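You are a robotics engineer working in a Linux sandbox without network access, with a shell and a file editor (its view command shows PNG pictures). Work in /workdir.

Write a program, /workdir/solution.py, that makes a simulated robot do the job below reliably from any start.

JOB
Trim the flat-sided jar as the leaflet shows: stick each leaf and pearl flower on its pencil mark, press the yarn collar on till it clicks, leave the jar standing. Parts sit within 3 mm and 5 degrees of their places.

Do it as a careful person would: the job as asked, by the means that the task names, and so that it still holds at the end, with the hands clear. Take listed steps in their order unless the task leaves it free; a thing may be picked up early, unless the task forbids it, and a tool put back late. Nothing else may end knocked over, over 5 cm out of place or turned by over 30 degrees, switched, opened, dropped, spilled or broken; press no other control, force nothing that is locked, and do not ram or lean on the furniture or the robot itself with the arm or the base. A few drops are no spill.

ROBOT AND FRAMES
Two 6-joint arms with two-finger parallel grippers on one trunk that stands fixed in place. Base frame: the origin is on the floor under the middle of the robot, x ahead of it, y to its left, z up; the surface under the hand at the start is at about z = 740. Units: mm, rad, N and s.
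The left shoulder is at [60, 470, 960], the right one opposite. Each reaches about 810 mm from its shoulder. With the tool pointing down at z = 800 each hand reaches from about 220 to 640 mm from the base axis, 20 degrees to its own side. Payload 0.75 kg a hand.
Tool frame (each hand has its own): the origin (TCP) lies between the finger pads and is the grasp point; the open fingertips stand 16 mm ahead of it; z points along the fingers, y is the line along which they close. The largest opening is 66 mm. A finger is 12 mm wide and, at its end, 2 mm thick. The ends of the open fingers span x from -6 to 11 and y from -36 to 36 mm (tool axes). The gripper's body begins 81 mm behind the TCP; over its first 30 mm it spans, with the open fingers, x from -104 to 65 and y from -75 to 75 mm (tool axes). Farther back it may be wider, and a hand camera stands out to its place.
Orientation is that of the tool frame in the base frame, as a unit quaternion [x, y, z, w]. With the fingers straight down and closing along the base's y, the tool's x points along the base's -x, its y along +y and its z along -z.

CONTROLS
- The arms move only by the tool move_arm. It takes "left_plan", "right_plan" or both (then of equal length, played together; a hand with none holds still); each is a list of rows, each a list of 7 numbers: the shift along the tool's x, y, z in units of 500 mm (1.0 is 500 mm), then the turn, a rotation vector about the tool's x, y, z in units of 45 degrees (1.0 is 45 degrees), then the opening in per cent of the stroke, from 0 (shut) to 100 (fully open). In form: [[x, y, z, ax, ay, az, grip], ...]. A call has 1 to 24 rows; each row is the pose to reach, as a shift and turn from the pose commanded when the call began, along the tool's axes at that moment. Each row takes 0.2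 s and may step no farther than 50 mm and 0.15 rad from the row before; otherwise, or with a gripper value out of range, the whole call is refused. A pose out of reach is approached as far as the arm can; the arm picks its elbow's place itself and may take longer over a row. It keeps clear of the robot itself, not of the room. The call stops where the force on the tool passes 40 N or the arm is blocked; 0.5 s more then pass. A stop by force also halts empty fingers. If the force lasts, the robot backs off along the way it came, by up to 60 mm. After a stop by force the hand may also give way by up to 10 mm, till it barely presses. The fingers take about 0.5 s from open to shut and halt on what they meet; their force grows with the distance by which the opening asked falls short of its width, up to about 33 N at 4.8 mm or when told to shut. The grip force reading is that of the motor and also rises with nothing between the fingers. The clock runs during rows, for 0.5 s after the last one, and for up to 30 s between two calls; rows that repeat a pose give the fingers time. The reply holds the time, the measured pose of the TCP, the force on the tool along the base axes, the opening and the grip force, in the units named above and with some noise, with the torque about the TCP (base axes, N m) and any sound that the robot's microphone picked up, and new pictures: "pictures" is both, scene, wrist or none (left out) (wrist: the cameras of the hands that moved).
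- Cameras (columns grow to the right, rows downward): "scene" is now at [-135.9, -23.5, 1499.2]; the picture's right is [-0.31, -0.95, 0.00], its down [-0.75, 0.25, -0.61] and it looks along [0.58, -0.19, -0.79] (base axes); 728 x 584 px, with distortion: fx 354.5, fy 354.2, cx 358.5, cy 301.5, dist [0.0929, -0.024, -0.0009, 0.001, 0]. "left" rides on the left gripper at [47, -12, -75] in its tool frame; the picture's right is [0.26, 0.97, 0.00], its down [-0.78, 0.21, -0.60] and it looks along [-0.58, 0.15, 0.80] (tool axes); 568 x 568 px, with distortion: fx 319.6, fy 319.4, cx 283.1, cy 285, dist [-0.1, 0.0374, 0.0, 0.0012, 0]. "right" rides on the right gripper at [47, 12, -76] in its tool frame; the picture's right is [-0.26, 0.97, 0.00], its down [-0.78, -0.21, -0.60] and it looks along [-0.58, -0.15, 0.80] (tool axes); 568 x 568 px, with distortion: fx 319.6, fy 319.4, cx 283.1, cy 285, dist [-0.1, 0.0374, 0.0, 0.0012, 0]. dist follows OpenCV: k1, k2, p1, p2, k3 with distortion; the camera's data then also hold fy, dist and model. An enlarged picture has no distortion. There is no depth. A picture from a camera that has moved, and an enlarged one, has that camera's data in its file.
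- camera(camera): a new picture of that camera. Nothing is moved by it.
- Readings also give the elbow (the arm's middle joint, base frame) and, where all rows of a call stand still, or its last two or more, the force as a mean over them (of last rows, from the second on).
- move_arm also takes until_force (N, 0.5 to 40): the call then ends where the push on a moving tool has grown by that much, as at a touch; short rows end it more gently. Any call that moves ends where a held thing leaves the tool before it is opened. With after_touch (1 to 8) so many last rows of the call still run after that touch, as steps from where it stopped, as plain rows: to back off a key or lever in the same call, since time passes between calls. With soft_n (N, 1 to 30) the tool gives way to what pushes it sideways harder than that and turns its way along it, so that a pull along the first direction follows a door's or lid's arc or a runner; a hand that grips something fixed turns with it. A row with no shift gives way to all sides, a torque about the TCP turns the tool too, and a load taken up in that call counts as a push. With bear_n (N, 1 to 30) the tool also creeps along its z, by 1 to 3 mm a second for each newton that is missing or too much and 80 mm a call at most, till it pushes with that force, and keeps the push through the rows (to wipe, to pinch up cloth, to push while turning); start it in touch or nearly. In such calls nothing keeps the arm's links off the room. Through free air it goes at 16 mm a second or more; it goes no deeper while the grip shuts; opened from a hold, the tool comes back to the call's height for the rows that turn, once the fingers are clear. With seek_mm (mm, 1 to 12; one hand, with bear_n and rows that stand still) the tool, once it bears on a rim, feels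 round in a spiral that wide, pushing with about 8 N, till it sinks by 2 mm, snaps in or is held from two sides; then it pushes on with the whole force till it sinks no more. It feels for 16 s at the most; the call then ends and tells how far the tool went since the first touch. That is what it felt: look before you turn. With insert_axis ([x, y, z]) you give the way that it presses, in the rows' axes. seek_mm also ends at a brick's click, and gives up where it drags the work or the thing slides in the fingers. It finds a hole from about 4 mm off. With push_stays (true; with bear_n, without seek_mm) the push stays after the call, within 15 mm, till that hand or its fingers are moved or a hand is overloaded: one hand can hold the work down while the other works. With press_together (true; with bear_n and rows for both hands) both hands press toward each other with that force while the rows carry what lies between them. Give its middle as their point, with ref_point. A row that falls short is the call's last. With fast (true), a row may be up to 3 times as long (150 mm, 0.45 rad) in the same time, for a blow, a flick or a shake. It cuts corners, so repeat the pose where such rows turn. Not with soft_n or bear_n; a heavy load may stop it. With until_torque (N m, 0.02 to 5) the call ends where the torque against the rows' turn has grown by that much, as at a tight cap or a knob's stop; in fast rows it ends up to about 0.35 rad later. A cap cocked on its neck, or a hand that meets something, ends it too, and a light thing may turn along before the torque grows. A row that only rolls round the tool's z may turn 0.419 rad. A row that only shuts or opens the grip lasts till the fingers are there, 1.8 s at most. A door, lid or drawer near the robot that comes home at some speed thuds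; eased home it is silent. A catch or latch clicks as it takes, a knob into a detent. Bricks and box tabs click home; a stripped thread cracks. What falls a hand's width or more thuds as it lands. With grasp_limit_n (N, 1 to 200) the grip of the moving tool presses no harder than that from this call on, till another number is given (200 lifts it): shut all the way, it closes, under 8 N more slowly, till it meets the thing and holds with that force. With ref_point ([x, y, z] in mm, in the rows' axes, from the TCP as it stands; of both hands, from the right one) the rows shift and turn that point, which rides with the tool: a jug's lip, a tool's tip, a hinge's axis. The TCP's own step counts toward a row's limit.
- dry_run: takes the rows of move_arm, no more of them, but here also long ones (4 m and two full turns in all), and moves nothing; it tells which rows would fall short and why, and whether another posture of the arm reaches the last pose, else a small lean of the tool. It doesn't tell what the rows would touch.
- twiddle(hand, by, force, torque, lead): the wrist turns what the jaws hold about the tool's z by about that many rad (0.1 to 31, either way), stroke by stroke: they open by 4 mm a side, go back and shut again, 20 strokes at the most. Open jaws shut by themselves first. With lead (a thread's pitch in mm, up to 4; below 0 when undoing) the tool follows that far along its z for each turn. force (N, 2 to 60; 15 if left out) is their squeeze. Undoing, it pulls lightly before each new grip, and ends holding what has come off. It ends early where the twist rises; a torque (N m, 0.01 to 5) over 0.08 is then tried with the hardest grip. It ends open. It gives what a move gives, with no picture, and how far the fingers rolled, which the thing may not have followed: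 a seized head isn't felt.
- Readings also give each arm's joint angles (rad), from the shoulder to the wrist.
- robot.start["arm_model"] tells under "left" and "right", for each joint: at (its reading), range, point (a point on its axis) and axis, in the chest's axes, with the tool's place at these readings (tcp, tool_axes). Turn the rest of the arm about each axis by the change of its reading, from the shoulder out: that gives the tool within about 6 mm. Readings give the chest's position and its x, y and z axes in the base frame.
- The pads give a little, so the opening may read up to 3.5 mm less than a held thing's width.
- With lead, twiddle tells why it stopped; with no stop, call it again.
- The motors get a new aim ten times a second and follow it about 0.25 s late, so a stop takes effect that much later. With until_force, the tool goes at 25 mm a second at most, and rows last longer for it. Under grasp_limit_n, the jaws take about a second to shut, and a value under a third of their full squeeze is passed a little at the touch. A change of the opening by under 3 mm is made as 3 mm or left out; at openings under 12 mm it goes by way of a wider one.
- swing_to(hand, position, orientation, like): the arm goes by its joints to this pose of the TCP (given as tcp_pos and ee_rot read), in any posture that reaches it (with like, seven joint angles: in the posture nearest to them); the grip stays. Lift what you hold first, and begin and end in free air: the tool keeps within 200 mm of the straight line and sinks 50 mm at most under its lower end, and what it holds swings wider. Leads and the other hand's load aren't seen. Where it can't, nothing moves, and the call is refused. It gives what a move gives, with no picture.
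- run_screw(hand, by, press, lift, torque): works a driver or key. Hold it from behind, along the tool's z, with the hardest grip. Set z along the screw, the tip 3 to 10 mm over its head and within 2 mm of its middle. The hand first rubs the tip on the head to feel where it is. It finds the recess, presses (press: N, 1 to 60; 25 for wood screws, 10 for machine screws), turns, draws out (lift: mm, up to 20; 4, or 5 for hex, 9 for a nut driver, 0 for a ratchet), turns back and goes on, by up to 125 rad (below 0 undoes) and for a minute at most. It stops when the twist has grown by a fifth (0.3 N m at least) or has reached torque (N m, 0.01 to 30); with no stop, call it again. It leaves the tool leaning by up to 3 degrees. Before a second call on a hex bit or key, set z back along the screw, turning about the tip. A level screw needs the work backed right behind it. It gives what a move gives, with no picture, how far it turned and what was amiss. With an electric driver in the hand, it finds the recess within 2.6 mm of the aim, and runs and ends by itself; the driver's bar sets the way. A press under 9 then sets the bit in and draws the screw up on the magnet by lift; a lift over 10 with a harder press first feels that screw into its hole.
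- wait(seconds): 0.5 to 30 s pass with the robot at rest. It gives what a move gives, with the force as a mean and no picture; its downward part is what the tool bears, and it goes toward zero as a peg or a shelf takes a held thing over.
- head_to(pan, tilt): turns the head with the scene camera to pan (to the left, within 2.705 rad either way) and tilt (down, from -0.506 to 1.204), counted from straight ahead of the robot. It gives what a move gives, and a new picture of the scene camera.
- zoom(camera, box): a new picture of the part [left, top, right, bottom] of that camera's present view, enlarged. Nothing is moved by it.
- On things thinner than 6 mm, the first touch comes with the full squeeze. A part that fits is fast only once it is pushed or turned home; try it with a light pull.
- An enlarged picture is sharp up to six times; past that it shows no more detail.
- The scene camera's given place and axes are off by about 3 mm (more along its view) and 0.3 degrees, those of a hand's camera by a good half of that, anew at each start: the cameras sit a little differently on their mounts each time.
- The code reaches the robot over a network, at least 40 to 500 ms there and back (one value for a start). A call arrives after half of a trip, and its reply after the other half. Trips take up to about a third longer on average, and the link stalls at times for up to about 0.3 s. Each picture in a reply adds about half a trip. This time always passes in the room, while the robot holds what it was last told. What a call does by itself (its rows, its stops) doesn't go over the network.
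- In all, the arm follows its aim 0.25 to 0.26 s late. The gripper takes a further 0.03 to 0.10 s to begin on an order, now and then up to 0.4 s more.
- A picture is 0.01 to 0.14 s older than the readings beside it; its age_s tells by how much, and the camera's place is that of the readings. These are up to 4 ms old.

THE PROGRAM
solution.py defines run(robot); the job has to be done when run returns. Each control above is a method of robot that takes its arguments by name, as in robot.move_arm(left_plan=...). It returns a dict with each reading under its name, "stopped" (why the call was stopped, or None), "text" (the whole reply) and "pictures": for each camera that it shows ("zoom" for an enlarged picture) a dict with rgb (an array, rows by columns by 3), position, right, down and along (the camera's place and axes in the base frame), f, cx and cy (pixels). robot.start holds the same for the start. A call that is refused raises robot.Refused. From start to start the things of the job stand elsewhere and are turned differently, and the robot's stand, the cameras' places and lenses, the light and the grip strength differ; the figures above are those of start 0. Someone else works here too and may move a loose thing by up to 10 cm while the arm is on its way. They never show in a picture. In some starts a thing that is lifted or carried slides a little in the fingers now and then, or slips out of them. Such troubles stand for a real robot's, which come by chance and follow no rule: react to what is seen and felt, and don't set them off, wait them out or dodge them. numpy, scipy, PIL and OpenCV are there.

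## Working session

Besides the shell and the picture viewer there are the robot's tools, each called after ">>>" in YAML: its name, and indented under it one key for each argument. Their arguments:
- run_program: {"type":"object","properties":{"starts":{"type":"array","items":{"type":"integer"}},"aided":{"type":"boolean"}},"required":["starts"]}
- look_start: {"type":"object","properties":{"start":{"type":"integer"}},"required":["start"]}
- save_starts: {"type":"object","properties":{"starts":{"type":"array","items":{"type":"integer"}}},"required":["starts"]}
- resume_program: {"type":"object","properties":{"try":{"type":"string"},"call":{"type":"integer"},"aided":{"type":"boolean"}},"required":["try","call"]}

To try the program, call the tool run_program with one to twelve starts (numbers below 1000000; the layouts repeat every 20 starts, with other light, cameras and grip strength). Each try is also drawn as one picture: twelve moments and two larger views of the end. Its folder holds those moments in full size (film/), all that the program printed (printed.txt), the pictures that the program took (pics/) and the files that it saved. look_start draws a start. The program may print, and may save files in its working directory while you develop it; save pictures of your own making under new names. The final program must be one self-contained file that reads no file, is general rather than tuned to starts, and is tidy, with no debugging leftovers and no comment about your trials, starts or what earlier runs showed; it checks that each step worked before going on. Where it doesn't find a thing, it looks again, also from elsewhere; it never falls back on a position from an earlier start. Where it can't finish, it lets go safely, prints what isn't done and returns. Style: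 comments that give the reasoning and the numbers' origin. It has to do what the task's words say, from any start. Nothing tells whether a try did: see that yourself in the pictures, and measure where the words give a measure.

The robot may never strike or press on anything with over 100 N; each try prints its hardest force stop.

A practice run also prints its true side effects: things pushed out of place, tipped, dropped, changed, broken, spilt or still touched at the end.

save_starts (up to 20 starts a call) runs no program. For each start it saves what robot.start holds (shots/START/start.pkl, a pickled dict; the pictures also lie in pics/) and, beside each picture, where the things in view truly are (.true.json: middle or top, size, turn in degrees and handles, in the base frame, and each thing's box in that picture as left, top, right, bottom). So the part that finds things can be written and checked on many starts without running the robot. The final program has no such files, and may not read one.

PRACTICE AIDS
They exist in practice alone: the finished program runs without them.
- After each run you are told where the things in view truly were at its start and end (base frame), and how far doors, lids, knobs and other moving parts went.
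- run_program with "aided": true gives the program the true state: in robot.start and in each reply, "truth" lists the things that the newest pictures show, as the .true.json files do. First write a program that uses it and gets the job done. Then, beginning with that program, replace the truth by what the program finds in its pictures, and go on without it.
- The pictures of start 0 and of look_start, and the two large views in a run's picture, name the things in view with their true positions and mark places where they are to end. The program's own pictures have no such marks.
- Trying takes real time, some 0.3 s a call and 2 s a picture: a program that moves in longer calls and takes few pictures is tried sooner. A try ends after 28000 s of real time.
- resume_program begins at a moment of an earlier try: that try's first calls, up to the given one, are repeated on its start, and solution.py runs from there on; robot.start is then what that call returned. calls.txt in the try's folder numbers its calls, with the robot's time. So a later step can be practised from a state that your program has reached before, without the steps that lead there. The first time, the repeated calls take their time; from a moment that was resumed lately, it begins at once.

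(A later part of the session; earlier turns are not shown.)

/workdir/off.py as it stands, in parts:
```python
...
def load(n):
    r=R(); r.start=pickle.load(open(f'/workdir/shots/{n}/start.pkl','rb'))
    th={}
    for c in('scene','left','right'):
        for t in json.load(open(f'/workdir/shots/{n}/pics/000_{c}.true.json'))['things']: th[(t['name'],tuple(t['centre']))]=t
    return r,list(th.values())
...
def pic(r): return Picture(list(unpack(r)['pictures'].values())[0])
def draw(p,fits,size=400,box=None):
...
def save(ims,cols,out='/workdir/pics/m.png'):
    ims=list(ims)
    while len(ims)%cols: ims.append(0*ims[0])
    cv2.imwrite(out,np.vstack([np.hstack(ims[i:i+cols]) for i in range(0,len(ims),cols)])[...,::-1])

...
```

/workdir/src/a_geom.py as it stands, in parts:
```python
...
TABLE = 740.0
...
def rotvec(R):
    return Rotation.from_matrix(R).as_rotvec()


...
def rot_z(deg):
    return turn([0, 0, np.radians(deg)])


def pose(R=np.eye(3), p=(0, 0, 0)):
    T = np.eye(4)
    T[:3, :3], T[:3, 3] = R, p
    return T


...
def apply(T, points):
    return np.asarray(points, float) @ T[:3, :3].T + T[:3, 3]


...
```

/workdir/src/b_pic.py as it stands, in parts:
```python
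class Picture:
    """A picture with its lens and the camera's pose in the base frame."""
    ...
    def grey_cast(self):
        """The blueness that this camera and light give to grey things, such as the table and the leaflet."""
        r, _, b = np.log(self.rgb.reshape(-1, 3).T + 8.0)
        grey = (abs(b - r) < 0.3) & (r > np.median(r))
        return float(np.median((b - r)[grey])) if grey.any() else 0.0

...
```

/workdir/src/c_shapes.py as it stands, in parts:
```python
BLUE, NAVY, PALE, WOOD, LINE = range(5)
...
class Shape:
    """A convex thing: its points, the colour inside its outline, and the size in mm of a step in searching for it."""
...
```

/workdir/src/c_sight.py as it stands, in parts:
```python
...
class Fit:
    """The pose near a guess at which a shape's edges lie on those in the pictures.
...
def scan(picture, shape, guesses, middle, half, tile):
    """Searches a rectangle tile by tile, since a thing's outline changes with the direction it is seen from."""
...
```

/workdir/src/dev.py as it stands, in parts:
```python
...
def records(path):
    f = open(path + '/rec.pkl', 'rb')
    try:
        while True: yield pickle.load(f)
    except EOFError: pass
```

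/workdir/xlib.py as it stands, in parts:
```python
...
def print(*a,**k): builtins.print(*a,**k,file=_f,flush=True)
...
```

```bash
cd /workdir && sed -n 290,530p src/g_job.py; cat src/dev.py mk.sh src/x6.py
```

```text
            raise Trouble('a part is not where it was')
        level = LEVELS[abs(LEVELS - part.T[2, 3]).argmin()]
        dbg('  level', part.T[2, 3])
        rest.prior[2, 3], rest.spread[2] = level + shape.middle[2], 0.4
        arm.locate(part)
        part.T = part.T @ pose(rot_z(shape.period * round(wrap(heading(P) - heading(part.T)) / shape.period)))
        off = inv(jar.T @ MARKS[k]) @ part.T
        if norm(off[:2, 3]) < 6:
            off = self.check_part(arm, part, k)
        for tries, (far, turned) in enumerate(GOOD_ENOUGH, 1):
            if norm(off[:2, 3]) < far and abs(wrap(heading(off), shape.period)) < turned:
                break
            if tries == len(GOOD_ENOUGH):
                raise Trouble('a part will not lie on its mark')
            self.distrust_neighbours(part)
            self.take_part(arm, part, grip, WIDTHS[shape] + (4.5 if part.T[2, 3] > TABLE + 40 else 14))
            self.set_part(arm, k, grip)
            off = self.check_part(arm, part, k)
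        self.press_part(arm, part, k, grip)

    def distrust_neighbours(self, part):
        """A finger that goes between two leaves can shear the stuck one off, so that one is to be pressed again."""
        self.doubted |= {k for k, T in self.jar.shape.stuck.items() if norm(gap(self.jar.T @ T, part.T)[:3]) < 22.5}

    def unstick(self, k):
        self.table.things.append(Thing(PARTS[k], self.jar.T @ self.jar.shape.stuck.pop(k), (3, 3, 0.3, 0.15)))

    def press_part(self, arm, part, k, grip):
        top = part.T @ shift(0, 0, part.shape.cloud[:, 2].max()) @ grip
        arm.jaws(0)
        arm.approach(raised(top, 0.7), within=1.3)
        pressed, T = arm.push(12, 5)
        dbg('  pressed', self.robot.n, pressed, gap(top, T)[:3], arm.heard)
        self.rise(arm, top)
        off = self.check_part(arm, part, k)
        if pressed < 6 or abs(gap(top, T)[2]) > 3.5:
            raise Trouble('a part was not pressed on')
        if norm(off[:2, 3]) > 2.9 or abs(wrap(heading(off), part.shape.period)) > 4.8:
            raise Trouble('a part slid from its mark when it was pressed')
        self.jar.shape.stuck[k] = MARKS[k] @ off
        self.table.things.remove(part)

    def check_trim(self):
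        """With the jar standing, a part that did not stick has fallen off."""
        jar, missing = self.jar, set(self.jar.shape.stuck)
        for arm in self.arms[::-1]:
            for V in self.jar_views(arm)[:3]:
                self.alone(arm).travel(V, OVER_JAR)
                picture = arm.look_at(apply(jar.T, jar.shape.cloud), 20)
                fit = arm.see(jar, picture)
                if fit is None:
                    raise Trouble('the jar is not where it was')
                if not fit.face_shown:
                    continue
                fits = {k: Fit([picture], PARTS[k], jar.T @ jar.shape.stuck[k], [1, 1, 1, 0.02, 0.02, 0.02], (3, 2, 1, 0.7))
                        for k in missing}
                dbg('  trim', self.robot.n, [(k, round(f.share, 2), round(f.pearls, 2)) for k, f in fits.items()])
                missing = {k for k in missing if not fits[k].good}
                if not missing:
                    return
        for k in missing:
            del jar.shape.stuck[k]
        raise Trouble('a part has come off the jar')

    # ---- the collar

    def find_collar(self, arm, collar):
        """Fits the collar, tilt and all, to two pictures from different sides."""
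        pictures, T = [], collar.T
        for view in ((200, 25, 0, 0), (170, 5, 0, 0), (190, 25, 50, 0), (190, 25, -50, 0), (230, 40, 0, 0)):
            V = arm.view(T[:3, 3], *view)
            if arm.posture(V) is None:
                continue
            self.alone(arm).travel(V, self.over)
            picture = arm.look_at(T[:3, 3], 65)
            guesses = [T] + [shift(*T[:2, 3], 0) @ G for G in collar_poses()]
            for _, G in search(picture, COLLAR, guesses, 35)[:1]:
                fit = Fit(pictures + [picture], COLLAR, G, [8, 8, 8, 0.3, 0.3, 0.3], (5, 3, 2, 1, 0.7))
                dbg('  collar', self.robot.n, fit.T[:3, 3], fit.T[:3, 2], fit.share)
                if fit.good:
                    pictures.append(picture)
                    T = fit.T
            if len(pictures) == 2:
                collar.put(T, collar.rest.spread)
                return
        raise Trouble('the collar is not where it was')

    def put_aside(self, arm):
        """Puts what the hand holds on the nearest free spot of the table or a board."""
        part, held = arm.held
        places = self.table.places(10)
        off = self.table.off_boards(places)
        taken = np.vstack([apply(self.jar.T, self.jar.shape.cloud)[:, :2], *self.posts])
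        clear = np.linalg.norm(places[:, None, :2] - taken, axis=-1).min(1) - 15
        spare = np.min([abs(off), self.table.off_things(places, part), self.table.within(places), clear], 0)
        places[:, 2] = TABLE + 18 * (off < 0)
        now = arm.tool @ held
        lowest = min(apply(now, part.shape.cloud)[:, 2].min(), apply(arm.tool, TIP)[2])
        free = places[spare > part.shape.radius + 20]
        for place in sorted(free, key=lambda place: norm(place[:2] - now[:2, 3]) + 0.5 * norm(place - arm.points[1]) - 10 * place[2]):
            T = shift(*place - [*now[:2, 3], lowest - 0.5]) @ arm.tool
            if arm.postures([T, hovering(T)]) is not None:
                arm.travel(raised(T, 35), self.over)
                arm.approach(T, within=3)
                arm.jaws(WIDTHS[part.shape] + 12)
                arm.held = None
                part.put(T @ held, (5, 5, 3, 0.1))
                arm.move(raised(T, 45))
                return
        raise Trouble('there is no room to put a part down')

    def take_collar(self, arm, collar):
        """A leaning collar is gripped where its wall is upright, and laid flat first."""
        for _ in range(3):
            self.find_collar(arm, collar)
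            axis, middle = collar.T[:3, 2] * np.sign(collar.T[2, 2]), collar.T[:3, 3]
            flat = axis[2] > 0.98
            here = pose(rot_z(np.degrees(np.arctan2(axis[1], axis[0]))), middle)
            if flat:
                P, grip = choose_grip(arm, self.table, COLLAR, here, self.jar.T @ SEAT, -3, range(0, 360, 30))
            else:
                P, grip = choose_grip(arm, self.table, LEAF, here, here, -1)
            arm.jaws(66)
            arm.travel(hovering(P @ grip), self.over)
            tilt = np.eye(4) if flat else inv(P) @ collar.T
            fit = recognise(arm.look_at(middle, 40), COLLAR, P @ tilt, np.array([1.5, 1.5, 0.5, 0.01, 0.01, 0.01]), 10)
            dbg('  over collar', fit and (fit.T[:3, 3] - middle, fit.share))
            if fit is None or norm(fit.T[:3, 3] - middle) > 5:
                raise Trouble('the collar is not where it was')
            collar.T = pose(P[:3, :3], fit.T[:3, 3])
            self.take_part(arm, collar, grip, 66)
            if flat:
                return grip
            arm.held = (collar, arm.held[1] @ tilt)
            arm.move(raised(arm.tool, 40), step=10)
            self.check_grip(arm)
            self.put_aside(arm)
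        raise Trouble('the collar will not lie flat')

    def press_collar(self):
        self.stand_jar()
        arm, jar, collar = self.left, self.jar, self.loose(COLLAR, self.jar.T)
        dbg('COLLAR', self.robot.n, arm.reply['clock'])
        self.watch_jar(arm, jar.T @ neck_grip(0, 90))
        grip = self.take_collar(arm, collar)
        for _ in range(3):
            arm.travel(hovering(jar.T @ SEAT @ grip, COLLAR), OVER_JAR + 10)
            before = jar.T
            if arm.see(jar, self.look_with(arm, apply(jar.T, jar.shape.cloud))) is None:
                raise Trouble('the jar is not where it was')
            T = jar.T @ SEAT @ grip
            T = shift(*gap(T @ arm.held[1], jar.T @ SEAT)[:3]) @ T
            arm.approach(raised(T, 20), within=1.0)
            self.check_grip(arm)
            arm.heard = ''
            arm.move(raised(T, 1), step=4)
            dbg('  on neck', gap(T, arm.tool)[:3], arm.force, arm.heard)
            if gap(T, arm.tool)[2] < 8:
                break
            arm.move(raised(T, 30), step=8)
        else:
            raise Trouble('the collar will not go over the neck')
        for force in (12, 18, 24, 29):
            if not arm.heard:
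                pressed, at = arm.push(force, 3)
                dbg('  push', force, pressed, gap(T, at)[:3], arm.heard)
        arm.jaws(66)
        arm.held = None
        arm.move(raised(T, 22), step=8)
        if not arm.heard:
            arm.jaws(45)
            arm.approach(raised(T, 12), within=1.5)
            for force in (20, 26, 31):
                if not arm.heard:
                    pressed, at = arm.push(force, 3)
                    dbg('  rim push', force, pressed, gap(T, at)[:3], arm.heard)
        self.collar_on = bool(arm.heard)
        arm.move(raised(T, 50), step=10)
        self.table.things.remove(collar)
        fit = recognise(arm.look_at(apply(jar.T, NECK), 50), COLLAR, jar.T @ SEAT, np.array([2, 2, 2, 0.05, 0.05, 0.01]), 10)
        dbg('  seated', self.robot.n, fit and (gap(jar.T @ SEAT, fit.T), fit.share))
        if not self.collar_on:
            raise Trouble('the collar did not click')

    # ---- the whole

    def let_go(self, arm):
        """Sets down what the hand may hold and draws the hand back."""
        if arm.held and arm.held[0].shape in WIDTHS and arm.opening > 4:
            arm.move(raised(arm.tool, max(0, self.over - arm.tool[2, 3])))
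            self.put_aside(arm)
        elif arm.held and arm.opening > 4:
            taken = self.jar.T @ inv(arm.held[1])
            if norm(gap(taken, arm.tool)[:3]) > 8:
                arm.move(raised(arm.tool, 15))
                arm.move(raised(taken, arm.tool[2, 3] - taken[2, 3] if is_upright(arm.tool @ arm.held[1]) else 15))
                arm.move(taken, step=5)
            arm.jaws(60)
        arm.held = None
        if not arm.parked and arm.tool[2, 3] < self.over:
            T = backed(arm.tool)
            arm.move(T if arm.posture(T) is not None else raised(arm.tool, 30), step=12)

    def left_to_do(self):
        names = ['leaf'] * 3 + ['flower'] * 4
        return ([f'{name} {k + 1}' for k, name in enumerate(names) if self.jar is None or k not in self.jar.shape.stuck]
                + ['the collar'] * (not self.collar_on))

    def work(self):
        """Does the next step till none is left. After any trouble the hands are cleared and all is looked for anew."""
        troubles, fresh = [], False
        while self.left_to_do() and troubles.count(self.left_to_do()) < 5 and len(troubles) < 15:
            try:
                if not fresh:
                    for arm in self.arms:
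                        self.let_go(arm)
                    self.survey(pan=(0, 0.15, -0.15)[len(troubles) % 3])
                    fresh = True
                if self.doubted and not any(thing.T[2, 3] > TABLE + 40 for thing in self.table.things):
                    self.unstick(self.doubted.pop())
                bare = [k for k in range(7) if k not in self.jar.shape.stuck]
                self.stick(bare[0]) if bare else self.press_collar()
            except (Trouble, self.robot.Refused) as trouble:
                print('Looking again:', trouble)
                dbg('TROUBLE', self.robot.n, trouble)
                troubles.append(self.left_to_do())
                fresh = False
        for arm in self.arms:
            for clear in (lambda: self.let_go(arm), arm.park):
                try:
                    clear()
                except (Trouble, self.robot.Refused) as trouble:
                    print('While clearing the hands:', trouble)
        print('Not done: ' + ', '.join(self.left_to_do()) if self.left_to_do() else 'The jar is trimmed.')
        dbg('END', self.robot.n, self.left.reply['clock'], np.degrees(self.left.offsets), np.degrees(self.right.offsets))


import builtins, pickle
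np.set_printoptions(precision=2, suppress=True, linewidth=200)
_f = open('dbg.txt', 'w')
def dbg(*a, **k): builtins.print(*a, **k, file=_f, flush=True)
def truth(r, name): return [t for t in r['truth'] if name in t['name']]
def show(a, t=''):
    T = a.tool; r = a.reply
    dbg(t, r['clock'], T[:3, 3], np.degrees(rotvec(T[:3, :3] @ DOWN.T)), 'F', a.force, 'M', r[a.name+'_ft_torque'], 'g', a.opening, r[a.name + '_grip_force'], 'c-q', np.round((a.aim - a.q) * 1000, 1), r['stopped'] or '', [l for l in r['text'].split('\n') if 'ound' in l or 'click' in l])
def szoom(robot, P, w=50):
    s = Picture(robot.start['pictures']['scene']) if 'scene' in robot.start['pictures'] else SCENE
    m = s.project(np.array(P, float))
    return robot.zoom(camera='scene', box=[int(m[0] - w), int(m[1] - w * .8), int(m[0] + w), int(m[1] + w * .8)])
class Rec:
    """records every reply; replays the first n of an earlier record"""
    def __init__(s, robot, replay=None, n=0):
        s.robot = robot; s.Refused = getattr(robot, 'Refused', RuntimeError); s.old = []
        s.out = open('rec.pkl', 'wb'); s.n = 0
        if replay:
            f = open(replay + '/rec.pkl', 'rb')
            try:
                while len(s.old) <= n: s.old.append(pickle.load(f))
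            except EOFError: pass
            first = s.old.pop(0); s.start = unpack(first[2]); pickle.dump(first, s.out)
        else:
            s.start = robot.start; pickle.dump(('start', {}, pack(s.start)), s.out)
    def __getattr__(s, name):
        def call(**k):
            s.n += 1
            if s.old:
                item = s.old.pop(0)
                if item[0] != name: raise RuntimeError(f'replay diverged at {s.n}: {item[0]} vs {name}')
                pickle.dump(item, s.out); s.out.flush()
                if item[2] is None: raise s.Refused('replayed')
                return unpack(item[2])
            try: r = getattr(s.robot, name)(**k)
            except s.Refused as e:
                dbg('REFUSED', name, e); pickle.dump((name, k, None), s.out); raise
            pickle.dump((name, k, pack(r)), s.out); s.out.flush()
            return r
        return call
def pack(r):
    r = dict(r); r['pictures'] = {c: dict(p, rgb=cv2.imencode('.png', np.asarray(p['rgb']))[1]) for c, p in (r.get('pictures') or {}).items()}; return r
def unpack(r):
    r = dict(r); r['pictures'] = {c: dict(p, rgb=cv2.imdecode(p['rgb'], 1)) for c, p in r['pictures'].items()}; return r
def records(path):
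    f = open(path + '/rec.pkl', 'rb')
    try:
        while True: yield pickle.load(f)
    except EOFError: pass
#!/bin/bash
cd /workdir; cat src/[a-w]_*.py src/dev.py src/$1.py > solution.py; python3 -m pyflakes solution.py 2>/dev/null | head; python3 -c "import ast;ast.parse(open('solution.py').read())"
def run(robot):
    Job(Rec(robot)).work()
```

```bash
cd /workdir && cat t.py off.py mock.py
```

```text
from off import *
ims=[]
LEAFLET=Shape(np.array([(x,y,z) for y in(-210,210) for x,z in((0,0),(135,265),(137,265))],float),PALE,6.0,1.5)
for run in ['024_start41','024_start45','024_start52','024_start56','024_start31','024_start34','023_start22','023_start23','023_start24']:
    for n,k,r in records('runs/'+run):
        if n=='head_to': break
    p=pic(r); p.cast=p.grey_cast(); t=time.time()
    G=[pose(rot_z(a),(0,0,TABLE)) for a in range(-24,25,6)]
    C=scan(p,LEAFLET,G,(720,0),(120,360),240)[:3]
    F=[Fit([p],LEAFLET,T,[20,20,2,.003,.1,.2]) for s,T in C]; f=max(F,key=lambda f:f.share)
    print(run,[round(s,2) for s,T in C],[round(f.share,2) for f in F],apply(f.T,[96,0,0]).round(),np.degrees(rotvec(f.T[:3,:3])).round(1),round(f.swell,1),round(time.time()-t,1))
    ims.append(draw(p,[f],300,1.6))
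save(ims,5)
import glob,sys,os
for f in sorted(glob.glob('/workdir/src/[a-w]_*.py')): exec(open(f).read())
exec(open('/workdir/src/dev.py').read().replace("open('dbg.txt', 'w')","sys.stdout"))
import json,time
class R: pass
def load(n):
    r=R(); r.start=pickle.load(open(f'/workdir/shots/{n}/start.pkl','rb'))
    th={}
    for c in('scene','left','right'):
        for t in json.load(open(f'/workdir/shots/{n}/pics/000_{c}.true.json'))['things']: th[(t['name'],tuple(t['centre']))]=t
    return r,list(th.values())
def replies(d): return [r for n,k,r in records(glob.glob(f'/workdir/runs/{d}*')[0]) if r and r['pictures'] and n!='start']
def pic(r): return Picture(list(unpack(r)['pictures'].values())[0])
def draw(p,fits,size=400,box=None):
    im=p.rgb.copy(); im[p.clear<.5]=im[p.clear<.5]//2+np.uint8([40,0,40]); s=3; im=cv2.resize(im,None,fx=s,fy=s,interpolation=cv2.INTER_CUBIC); U=[]
    for f in fits:
        P,N,K,S,_,O,F,V=measure(p,f.shape,f.T,f.shape.cell); U.append(p.project(P))
    if box and U:
        u=np.vstack(U); c=(u.min(0)+u.max(0))/2*s; h=np.ptp(u,axis=0).max()*s*box/2
    else: c=np.array(im.shape[1::-1])/2; h=c.max()
    k=size/(2*h); im=cv2.warpAffine(cv2.GaussianBlur(im,(0,0),max(.4/k,.3)),np.array([[k,0,(h-c[0])*k],[0,k,(h-c[1])*k]]),(size,size))
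    for f in fits:
        P,N,K,S,_,O,F,V=measure(p,f.shape,f.T,f.shape.cell)
        for u,ok in zip((((p.project(P)+.5)*s-.5)+h-c)*k,F&(abs(O-f.swell*(K!=LINE))<2*S+.1)): cv2.circle(im,tuple(int(round(x)) for x in u),1,(0,255,0) if ok else (255,0,0),-1)
    return im
def save(ims,cols,out='/workdir/pics/m.png'):
    ims=list(ims)
    while len(ims)%cols: ims.append(0*ims[0])
    cv2.imwrite(out,np.vstack([np.hstack(ims[i:i+cols]) for i in range(0,len(ims),cols)])[...,::-1])

def cases(d,shape=None,ns=None):
    d=glob.glob(f'/workdir/runs/{d}*')[0]; C=[c for c in pickle.load(open(d+'/see.pkl','rb')) if shape in(None,c['shape']) and (ns is None or c['n'] in ns)]
    want={c['n'] for c in C}; R={i:r for i,(n,k,r) in enumerate(records(d)) if i in want}
    for c in C:
        p=pic(R[c['n']]); p.T=c['T']; p.cast=c['cast']; p.clear=cv2.imdecode(c['clear'],0).astype(np.float32)
        sh=Jar() if c['shape']=='JAR' else globals()[c['shape']]
        if c['shape']=='JAR':
            sh.stuck=c['stuck']
            if '/023_' in d:
                sh.stuck={k:shift(0,1,0)@T for k,T in sh.stuck.items()}
                for key in('expected','found'): c[key]=None if c[key] is None else c[key]@shift(0,-1,0)
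        yield c,p,sh
# kinematic mock: perfect sight, to find reach problems.  python3 mock.py [layouts] 
from off import *
import re,traceback,off
LAG*=0; GIVE*=0; DRIFT*=0
def layout(n):
    txt=open('/workdir/starts.txt').read().split('--- ')[1+n]; out=[]
    for l in txt.split('\n')[1:]:
        m=re.match(r'\s+(.*?) \[(.*?)\] \[(.*?)\] (\S+) (\S+)',l)
        if m: out.append((m[1],np.array(eval(m[2])),float(m[4]),float(m[5])))
    return out
class World:
    Refused=RuntimeError
    def __init__(s,n,rng=None):
        r,_=load(n); s.start=r.start; s.n=0; L=layout(n); s.log=[]
        s.k={a:Arm(r,a) for a in('left','right')}; s.cmd={a:s.k[a].fk(s.k[a].q)[0] for a in s.k}; s.open={a:66 for a in s.k}; s.held={}
        s.things=[]; s.boards=[]; s.leaflet=(np.array([2000,0,873.]),-90)
        for name,c,yaw,tilt in L:
            if 'jar' in name and 'leaflet' not in name: s.jar=Thing(Jar(),standing(c[0],c[1],yaw),[1]*4)
            elif 'board' in name: s.boards.append(pose(rot_z(yaw),(c[0],c[1],740)))
            elif 'leaflet' in name: s.leaflet=(c,yaw)
            elif 'collar' in name: s.things.append(Thing(COLLAR,pose(rot_z(yaw)@rot_y(tilt),c),[1]*4))
            elif 'leaf' in name: s.things.append(Thing(LEAF,pose(rot_z(yaw),(c[0],c[1],770)),[1]*4))
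            elif 'flower' in name: s.things.append(Thing(FLOWER,pose(rot_z(yaw),(c[0],c[1],770)),[1]*4))
        s.boards.sort(key=lambda B:-B[1,3])
        for shape,B,P in((LEAF,s.boards[0],[(35.3,-65),(35.3,0),(35.3,65)]),(FLOWER,s.boards[1],[(-45.6,-45.8),(29.4,-45.8),(-45.6,29.2),(29.4,29.2)])):
            for p in P:
                T=B@shift(*p,30)
                if not any(t.shape is shape and norm(t.T[:3,3]-T[:3,3])<25 for t in s.things): s.things.append(Thing(shape,T,[1]*4)); s.log.append('added')
        s.boards.sort(key=lambda B:-B[1,3]); s.pic=Picture(r.start['pictures']['scene']); s.far=0
    def reply(s,**k):
        r=dict(stopped=None,text='',clock=s.n,**k)
        for a,A in s.k.items():
            T=A.fk(A.q)[0]; r.update({a+'_ee_rot':Rotation.from_matrix(T[:3,:3]).as_quat(),a+'_tcp_pos':T[:3,3],a+'_joint angles':np.insert(A.q,2,0),a+'_grip_width':s.open[a],a+'_ft_force':[0,0,15]})
        return r
    def swing_to(s,hand,position,orientation,like):
        s.k[hand].q=np.array(like)[JOINTS]; s.cmd[hand]=s.k[hand].fk(s.k[hand].q)[0]; return s.reply()
    def move_arm(s,left_plan=None,right_plan=None,**o):
        s.n+=1; a='left' if left_plan else 'right'; rows=left_plan or right_plan; A=s.k[a]; C=s.cmd[a]; text=''
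        for row in rows:
            T=C@pose(turn(np.array(row[3:6])*np.pi/4),np.array(row[:3])*500); lim=A.limits; A.limits=lim+[-.03,.03]; q=A.ik(T,A.q); A.limits=lim
            if q is None or (apply(T,BODY)<[186,np.inf,830]).all(1).any(): text='out of reach'; s.log.append(('short',a,T[:3,3].round(),q is None)); break
            A.q=q; s.cmd[a]=T; s.watch(a,T)
        w=rows[-1][6]*.655; T=s.cmd[a]
        if a in s.held:
            t,h=s.held[a]; t.T=T@h
            if w>s.open[a]+1: del s.held[a]; s.release(t)
        elif w<1:
            for t in s.things+[s.jar]:
                if t.shape in PARTS and getattr(t,'on',0): continue
                p=apply(inv(T),apply(t.T,NECK if t is s.jar else t.shape.middle))
                if abs(p[0]-3)<12 and abs(p[1])<s.open[a]/2 and -8<p[2]<16.5 and s.open[a]>5: s.held[a]=(t,inv(T)@t.T); s.open[a]=WIDTHS.get(t.shape,42)-1; break
        if a not in s.held: s.open[a]=w
        r=s.reply(heard='snap'); r['text']=text; return r
    def release(s,t):
        if t is s.jar:
            z=t.T[:3,2]; s.jar.T=standing(*apply(t.T,NECK)[:2],heading(t.T)) if is_upright(t.T) else lying(*t.T[:2,3],heading(t.T))
        elif t.shape is COLLAR: t.T=pose(np.eye(3),(*t.T[:2,3],t.T[2,3] if t.T[2,3]>830 else 766 if t.T[2,3]>762 else 748))
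        else: t.T=pose(rot_z(heading(t.T)),(*t.T[:2,3],LEVELS[abs(LEVELS-t.T[2,3]).argmin()])); t.on=t.T[2,3]>785
    def watch(s,a,T):
        c,yaw=s.leaflet; P=apply(T,[(-104,0,-81),(-104,0,-111),(65,0,-81),(0,75,-81),(0,-75,-81),(0,36,16),(0,-36,16)])
        Q=apply(inv(pose(rot_z(yaw),c)),P); near=(abs(Q[:,0])<200)&(P[:,2]<1010)
        if near.any(): s.far=max(s.far,(150+Q[:,1]-(P[:,2]-873)*.45)[near].max())
def patch(W):
    def true(thing):
        if thing.shape.__class__ is Jar: return W.jar
        return min((t for t in W.things if t.shape is thing.shape),key=lambda t:norm(t.T[:3,3]-thing.T[:3,3]))
    class F: face_shown=True; share=1; good=True; pearls=1
    class P:
        def hide(s,*a): pass
    def see(s,thing,picture=None):
        T=true(thing).T
        if norm(T[:3,3]-thing.T[:3,3])>40: return None
        if thing.shape in PARTS: T=T@pose(rot_z(thing.shape.period*round(wrap(heading(thing.T)-heading(T))/thing.shape.period)))
        thing.T=T; s.seen=getattr(s,'seen',0)+1; return F
    Arm.see=see; Arm.locate=lambda s,t:0; Arm.look_at=lambda s,*a:P(); Arm.find_mount=lambda s:setattr(s,'mount',s.mount.copy())
    Arm.doubt=lambda s,t,T:1.0 if getattr(s,'seen',0)>=3 else 2.5
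    def rec(p,shape,T,*a): f=F(); f.T=T; return f
    off.__dict__['recognise']=rec; off.__dict__['search']=lambda p,sh,g,r:[(1,[t for t in W.things if t.shape is COLLAR][0].T)]
    off.__dict__['Fit']=lambda p,sh,T,*a:rec(p,sh,T)
    Scene.__init__=lambda s,r,p:setattr(s,'whole',W.pic); Scene.find_boards=lambda s:W.boards
    Scene.find_jar=lambda s,sh,l:(W.jar.T,True)
    Scene.find_loose=lambda s,tb,j,w:tb.things.extend([Thing(t.shape,t.T,[1]*4) for t in W.things if not getattr(t,'on',0)])
def trial(n,change=None):
    W=World(n); patch(W); out=[]
    if change: change(W)
    off.__dict__.setdefault('cb0',choose_bed)
    def cb(*a):
        t=time.time(); J=off.cb0(*a); out.append(('bed %.0f,%.0f,%.0f %.0fs'%(*J[:2,3],heading(J),time.time()-t),)); return J
    off.choose_bed=cb
    off.__dict__['dbg']=lambda *a,**k:out.append(a) if a[0] in('CARRY','TIP','TROUBLE') else 0
    off.__dict__['print']=lambda *a,**k:0
    J=Job(W); J.left.bias*=0; J.right.bias*=0
    try: J.work()
    except Exception: out.append((traceback.format_exc()[-600:],))
    return W,J,out
def report(n,W,J,out,tag=''):
    builtins.print(n,tag,'OK' if not J.left_to_do() else 'FAIL',W.n,'leaflet %.0f'%(W.far-150),apply(W.jar.T,NECK)[:2].round(),round(heading(W.jar.T)),' '.join(a[0][0]+a[2][0]+str(a[3][:2].round()) if a[0]=='CARRY' else 'T'+a[3][0] if a[0]=='TIP' else str(a[-1]) for a in out)[:400],W.log[:2],flush=True)
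if __name__=='__main__':
    for n in [int(a) for a in sys.argv[1:]] or range(20): report(n,*trial(n))
```

View /workdir/pics/m.png

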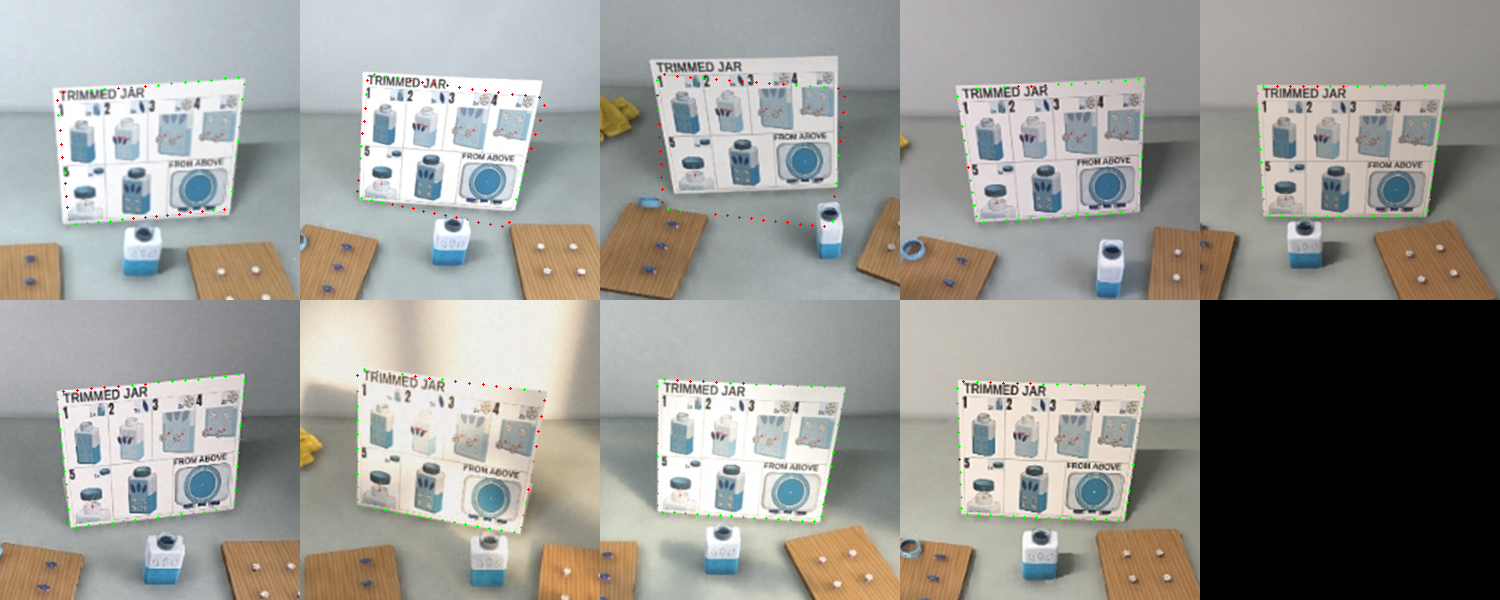

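```bash
cd /workdir && grep -h "leaflet" starts.txt | head -20; sed -n 1,16p starts.txt
```

```text
    jar leaflet [710.0, 5.0, 873.0] [420.0, 193.0, 265.0] -78.0 0 [740.0, 1005.0]
    jar leaflet [702.0, -119.0, 873.0] [420.0, 193.0, 265.0] -86.0 0 [740.0, 1005.0]
    jar leaflet [703.0, -12.0, 873.0] [420.0, 193.0, 265.0] -86.0 0 [740.0, 1005.0]
    jar leaflet [691.0, -101.0, 873.0] [420.0, 193.0, 265.0] -91.0 0 [740.0, 1005.0]
    jar leaflet [721.0, -97.0, 873.0] [420.0, 193.0, 265.0] -87.0 0 [740.0, 1005.0]
    jar leaflet [734.0, -135.0, 873.0] [420.0, 193.0, 265.0] -81.0 0 [740.0, 1005.0]
    jar leaflet [677.0, -158.0, 873.0] [420.0, 193.0, 265.0] -90.0 0 [740.0, 1005.0]
--- 0 [338.5, 99.2, 1001.8] [288.2, -205.1, 1113.3] [-0.318, 0.911] [0.0, -0.1, 959.9] [-135.9  -23.5 1499.2]
    flat-sided jar [455.0, -100.0, 804.0] [76.0, 50.0, 129.0] -90.0 0 [740.0, 869.0]
    glitter leaf [326.0, 132.0, 772.0] [28.0, 11.0, 4.0] -92.0 0 [770.0, 774.0]
    glitter leaf [391.0, 130.0, 772.0] [28.0, 11.0, 4.0] -92.0 0 [770.0, 774.0]
    glitter leaf [456.0, 128.0, 772.0] [28.0, 11.0, 4.0] -92.0 0 [770.0, 774.0]
    large pearl flower [409.0, -325.0, 773.0] [16.0, 15.0, 6.0] -80.0 0 [770.0, 776.0]
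    large pearl flower [423.0, -399.0, 773.0] [16.0, 15.0, 6.0] -63.0 0 [770.0, 776.0]
    large pearl flower [483.0, -312.0, 773.0] [16.0, 15.0, 6.0] -46.0 0 [770.0, 776.0]
    large pearl flower [497.0, -386.0, 773.0] [16.0, 15.0, 6.0] -29.0 0 [770.0, 776.0]
    yarn collar [468.0, 189.0, 766.0] [51.0, 51.0, 16.0] -77.0 0 [758.0, 773.0]
    leaf board [392.0, 165.0, 755.0] [200.0, 240.0, 30.0] -92.0 0 [740.0, 770.0]
    jar leaflet [710.0, 5.0, 873.0] [420.0, 193.0, 265.0] -78.0 0 [740.0, 1005.0]
    flower board [462.0, -362.0, 755.0] [200.0, 240.0, 30.0] -80.0 0 [740.0, 770.0]
--- 1 [287.1, 29.6, 1064.4] [359.6, -212.8, 1060.8] [-0.017, 1.045] [0.0, -0.0, 960.0] [-1.4020e+02 -1.3000e+00  1.4897e+03]
    flat-sided jar [455.0, -100.0, 804.0] [76.0, 50.0, 129.0] -90.0 0 [740.0, 869.0]
    glitter leaf [330.0, 141.0, 772.0] [28.0, 11.0, 4.0] -86.0 0 [770.0, 774.0]
```

```bash
cd /workdir && cat > t.py <<'EOF'
from off import *
ims=[]
LEAFLET=Shape(np.array([(x,y,z) for y in(-210,210) for x,z in((0,0),(143,265),(145,265))],float),PALE,4.0,1.5)
P=[]
for run in ['024_start41','024_start45','024_start52','024_start56','024_start31','024_start34','023_start22','023_start23','023_start24','023_start21']:
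    for n,k,r in records('runs/'+run):
        if n=='head_to': break
    P.append((run,pic(r)))
for n in range(20):
    r,th=load(n); P.append((n,Picture(r.start['pictures']['scene'])))
for run,p in P:
    p.cast=p.grey_cast(); t=time.time()
    G=[pose(rot_z(a),(0,0,TABLE)) for a in range(-20,21,4)]
    C=scan(p,LEAFLET,G,(720,-50),(100,250),100)[:3]
    F=[Fit([p],LEAFLET,T,[20,20,2,.003,.02,.2],(5,3,2,1.5,1)) for s,T in C]; f=max(F,key=lambda f:f.share)
    print(run,[round(s,2) for s,T in C],[round(f.share,2) for f in F],apply(f.T,[96,0,0]).round(),np.degrees(rotvec(f.T[:3,:3])).round(1),round(f.swell,1),round(time.time()-t,1))
    ims.append(draw(p,[f],240,1.6))
save(ims,6)
EOF
python3 t.py
```

```text
024_start41 [np.float64(0.32), np.float64(0.22)] [np.float64(0.94), np.float64(0.38)] [ 709. -118.  742.] [-0.1 -0.4  4.2] 0.8 0.6
024_start45 [np.float64(0.34), np.float64(0.23)] [np.float64(0.92), np.float64(0.31)] [ 792. -145.  742.] [-0.  -0.1 -6.3] 0.7 0.4
024_start52 [np.float64(0.4)] [np.float64(1.0)] [723. 145. 739.] [0.  0.2 3.5] -0.3 0.4
024_start56 [np.float64(0.33)] [np.float64(0.96)] [748.  28. 742.] [-0.  -0.5  5.4] 0.7 0.4
024_start31 [np.float64(0.34), np.float64(0.23)] [np.float64(0.9), np.float64(0.29)] [699. -94. 741.] [-0.  -0.2 -0.4] 0.2 0.4
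024_start34 [np.float64(0.44)] [np.float64(0.98)] [ 730. -131.  740.] [-0.   0.1  8.6] -0.2 0.4
023_start22 [np.float64(0.31), np.float64(0.21)] [np.float64(0.83), np.float64(0.48)] [785.  39. 740.] [ -0.    0.2 -13.6] -0.2 0.4
023_start23 [np.float64(0.33)] [np.float64(1.0)] [ 765. -114.  739.] [ 0.   0.1 -5.8] -0.4 0.3
023_start24 [np.float64(0.35), np.float64(0.22)] [np.float64(0.98), np.float64(0.33)] [778. -75. 740.] [ 0.  -0.4 -3.3] -0.1 0.4
023_start21 [np.float64(0.36), np.float64(0.22)] [np.float64(0.9), np.float64(0.38)] [ 706. -122.  742.] [-0.1 -0.2  3.7] 0.6 0.4
0 [np.float64(0.3), np.float64(0.23)] [np.float64(0.67), np.float64(0.33)] [713.  29. 740.] [-0.  -0.1 12.4] 0.3 0.4
1 [np.float64(0.31), np.float64(0.23), np.float64(0.21)] [np.float64(0.73), np.float64(0.46), np.float64(0.31)] [704. -90. 741.] [-0.  -0.5  3.9] 0.2 0.4
2 [np.float64(0.3), np.float64(0.24)] [np.float64(0.81), np.float64(0.58)] [795.  51. 741.] [  0.    0.  -12.9] 0.3 0.4
3 [np.float64(0.28), np.float64(0.24), np.float64(0.24)] [np.float64(0.73), np.float64(0.52), np.float64(0.29)] [ 788. -110.  739.] [ 0.  -0.2 -1. ] -0.7 0.4
4 [np.float64(0.32), np.float64(0.24)] [np.float64(0.77), np.float64(0.38)] [786. -64. 741.] [-0.   0.2 -2.1] 0.2 0.4
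5 [np.float64(0.31), np.float64(0.25)] [np.float64(0.77), np.float64(0.42)] [ 794. -150.  741.] [-0.  -0.3 -4. ] 0.1 0.4
6 [np.float64(0.36), np.float64(0.24)] [np.float64(0.85), np.float64(0.4)] [687. -40. 740.] [ 0.   0.2 -0.4] -0.0 0.3
7 [np.float64(0.3), np.float64(0.21)] [np.float64(0.75), np.float64(0.48)] [715. -15. 740.] [0.  0.3 4.4] 0.3 0.4
8 [np.float64(0.36), np.float64(0.25)] [np.float64(0.75), np.float64(0.5)] [728. -23. 740.] [ 0.  -0.4 -3.7] -0.1 0.4
9 [np.float64(0.28), np.float64(0.26)] [np.float64(0.81), np.float64(0.35)] [794. -52. 741.] [-0.  -0.2  5.5] 0.4 0.4
10 [np.float64(0.28), np.float64(0.24)] [np.float64(0.44), np.float64(0.42)] [740. -90. 740.] [0.  0.  1.2] -0.0 0.4
11 [np.float64(0.28), np.float64(0.27)] [np.float64(0.73), np.float64(0.44)] [704. -91. 740.] [-0.  -0.  -0.3] -0.2 0.3
12 [np.float64(0.32), np.float64(0.23)] [np.float64(0.81), np.float64(0.46)] [724. 148. 740.] [0.  0.1 4.2] 0.0 0.4
13 [np.float64(0.33), np.float64(0.27)] [np.float64(0.73), np.float64(0.52)] [ 728. -114.  740.] [-0.  -0.4  3.3] -0.4 0.4
14 [np.float64(0.3), np.float64(0.26)] [np.float64(0.73), np.float64(0.42)] [ 745. -141.  741.] [-0.   0.3  9.1] 0.4 0.4
15 [np.float64(0.29), np.float64(0.23)] [np.float64(0.71), np.float64(0.35)] [773.  14. 740.] [ 0.  -0.1 -7.1] 0.1 0.3
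16 [np.float64(0.31), np.float64(0.21)] [np.float64(0.77), np.float64(0.42)] [738.  23. 741.] [-0.   0.   5.7] 0.5 0.4
17 [np.float64(0.3), np.float64(0.25)] [np.float64(0.71), np.float64(0.33)] [796. -59. 740.] [0.  0.2 4.8] 0.3 0.5
18 [np.float64(0.35), np.float64(0.22)] [np.float64(0.75), np.float64(0.54)] [731.  64. 741.] [-0.   0.   5.9] 0.4 0.4
19 [np.float64(0.37), np.float64(0.21), np.float64(0.21)] [np.float64(0.92), np.float64(0.35), np.float64(0.38)] [ 688. -157.  740.] [-0.   0.2  0.3] 0.1 0.4
```

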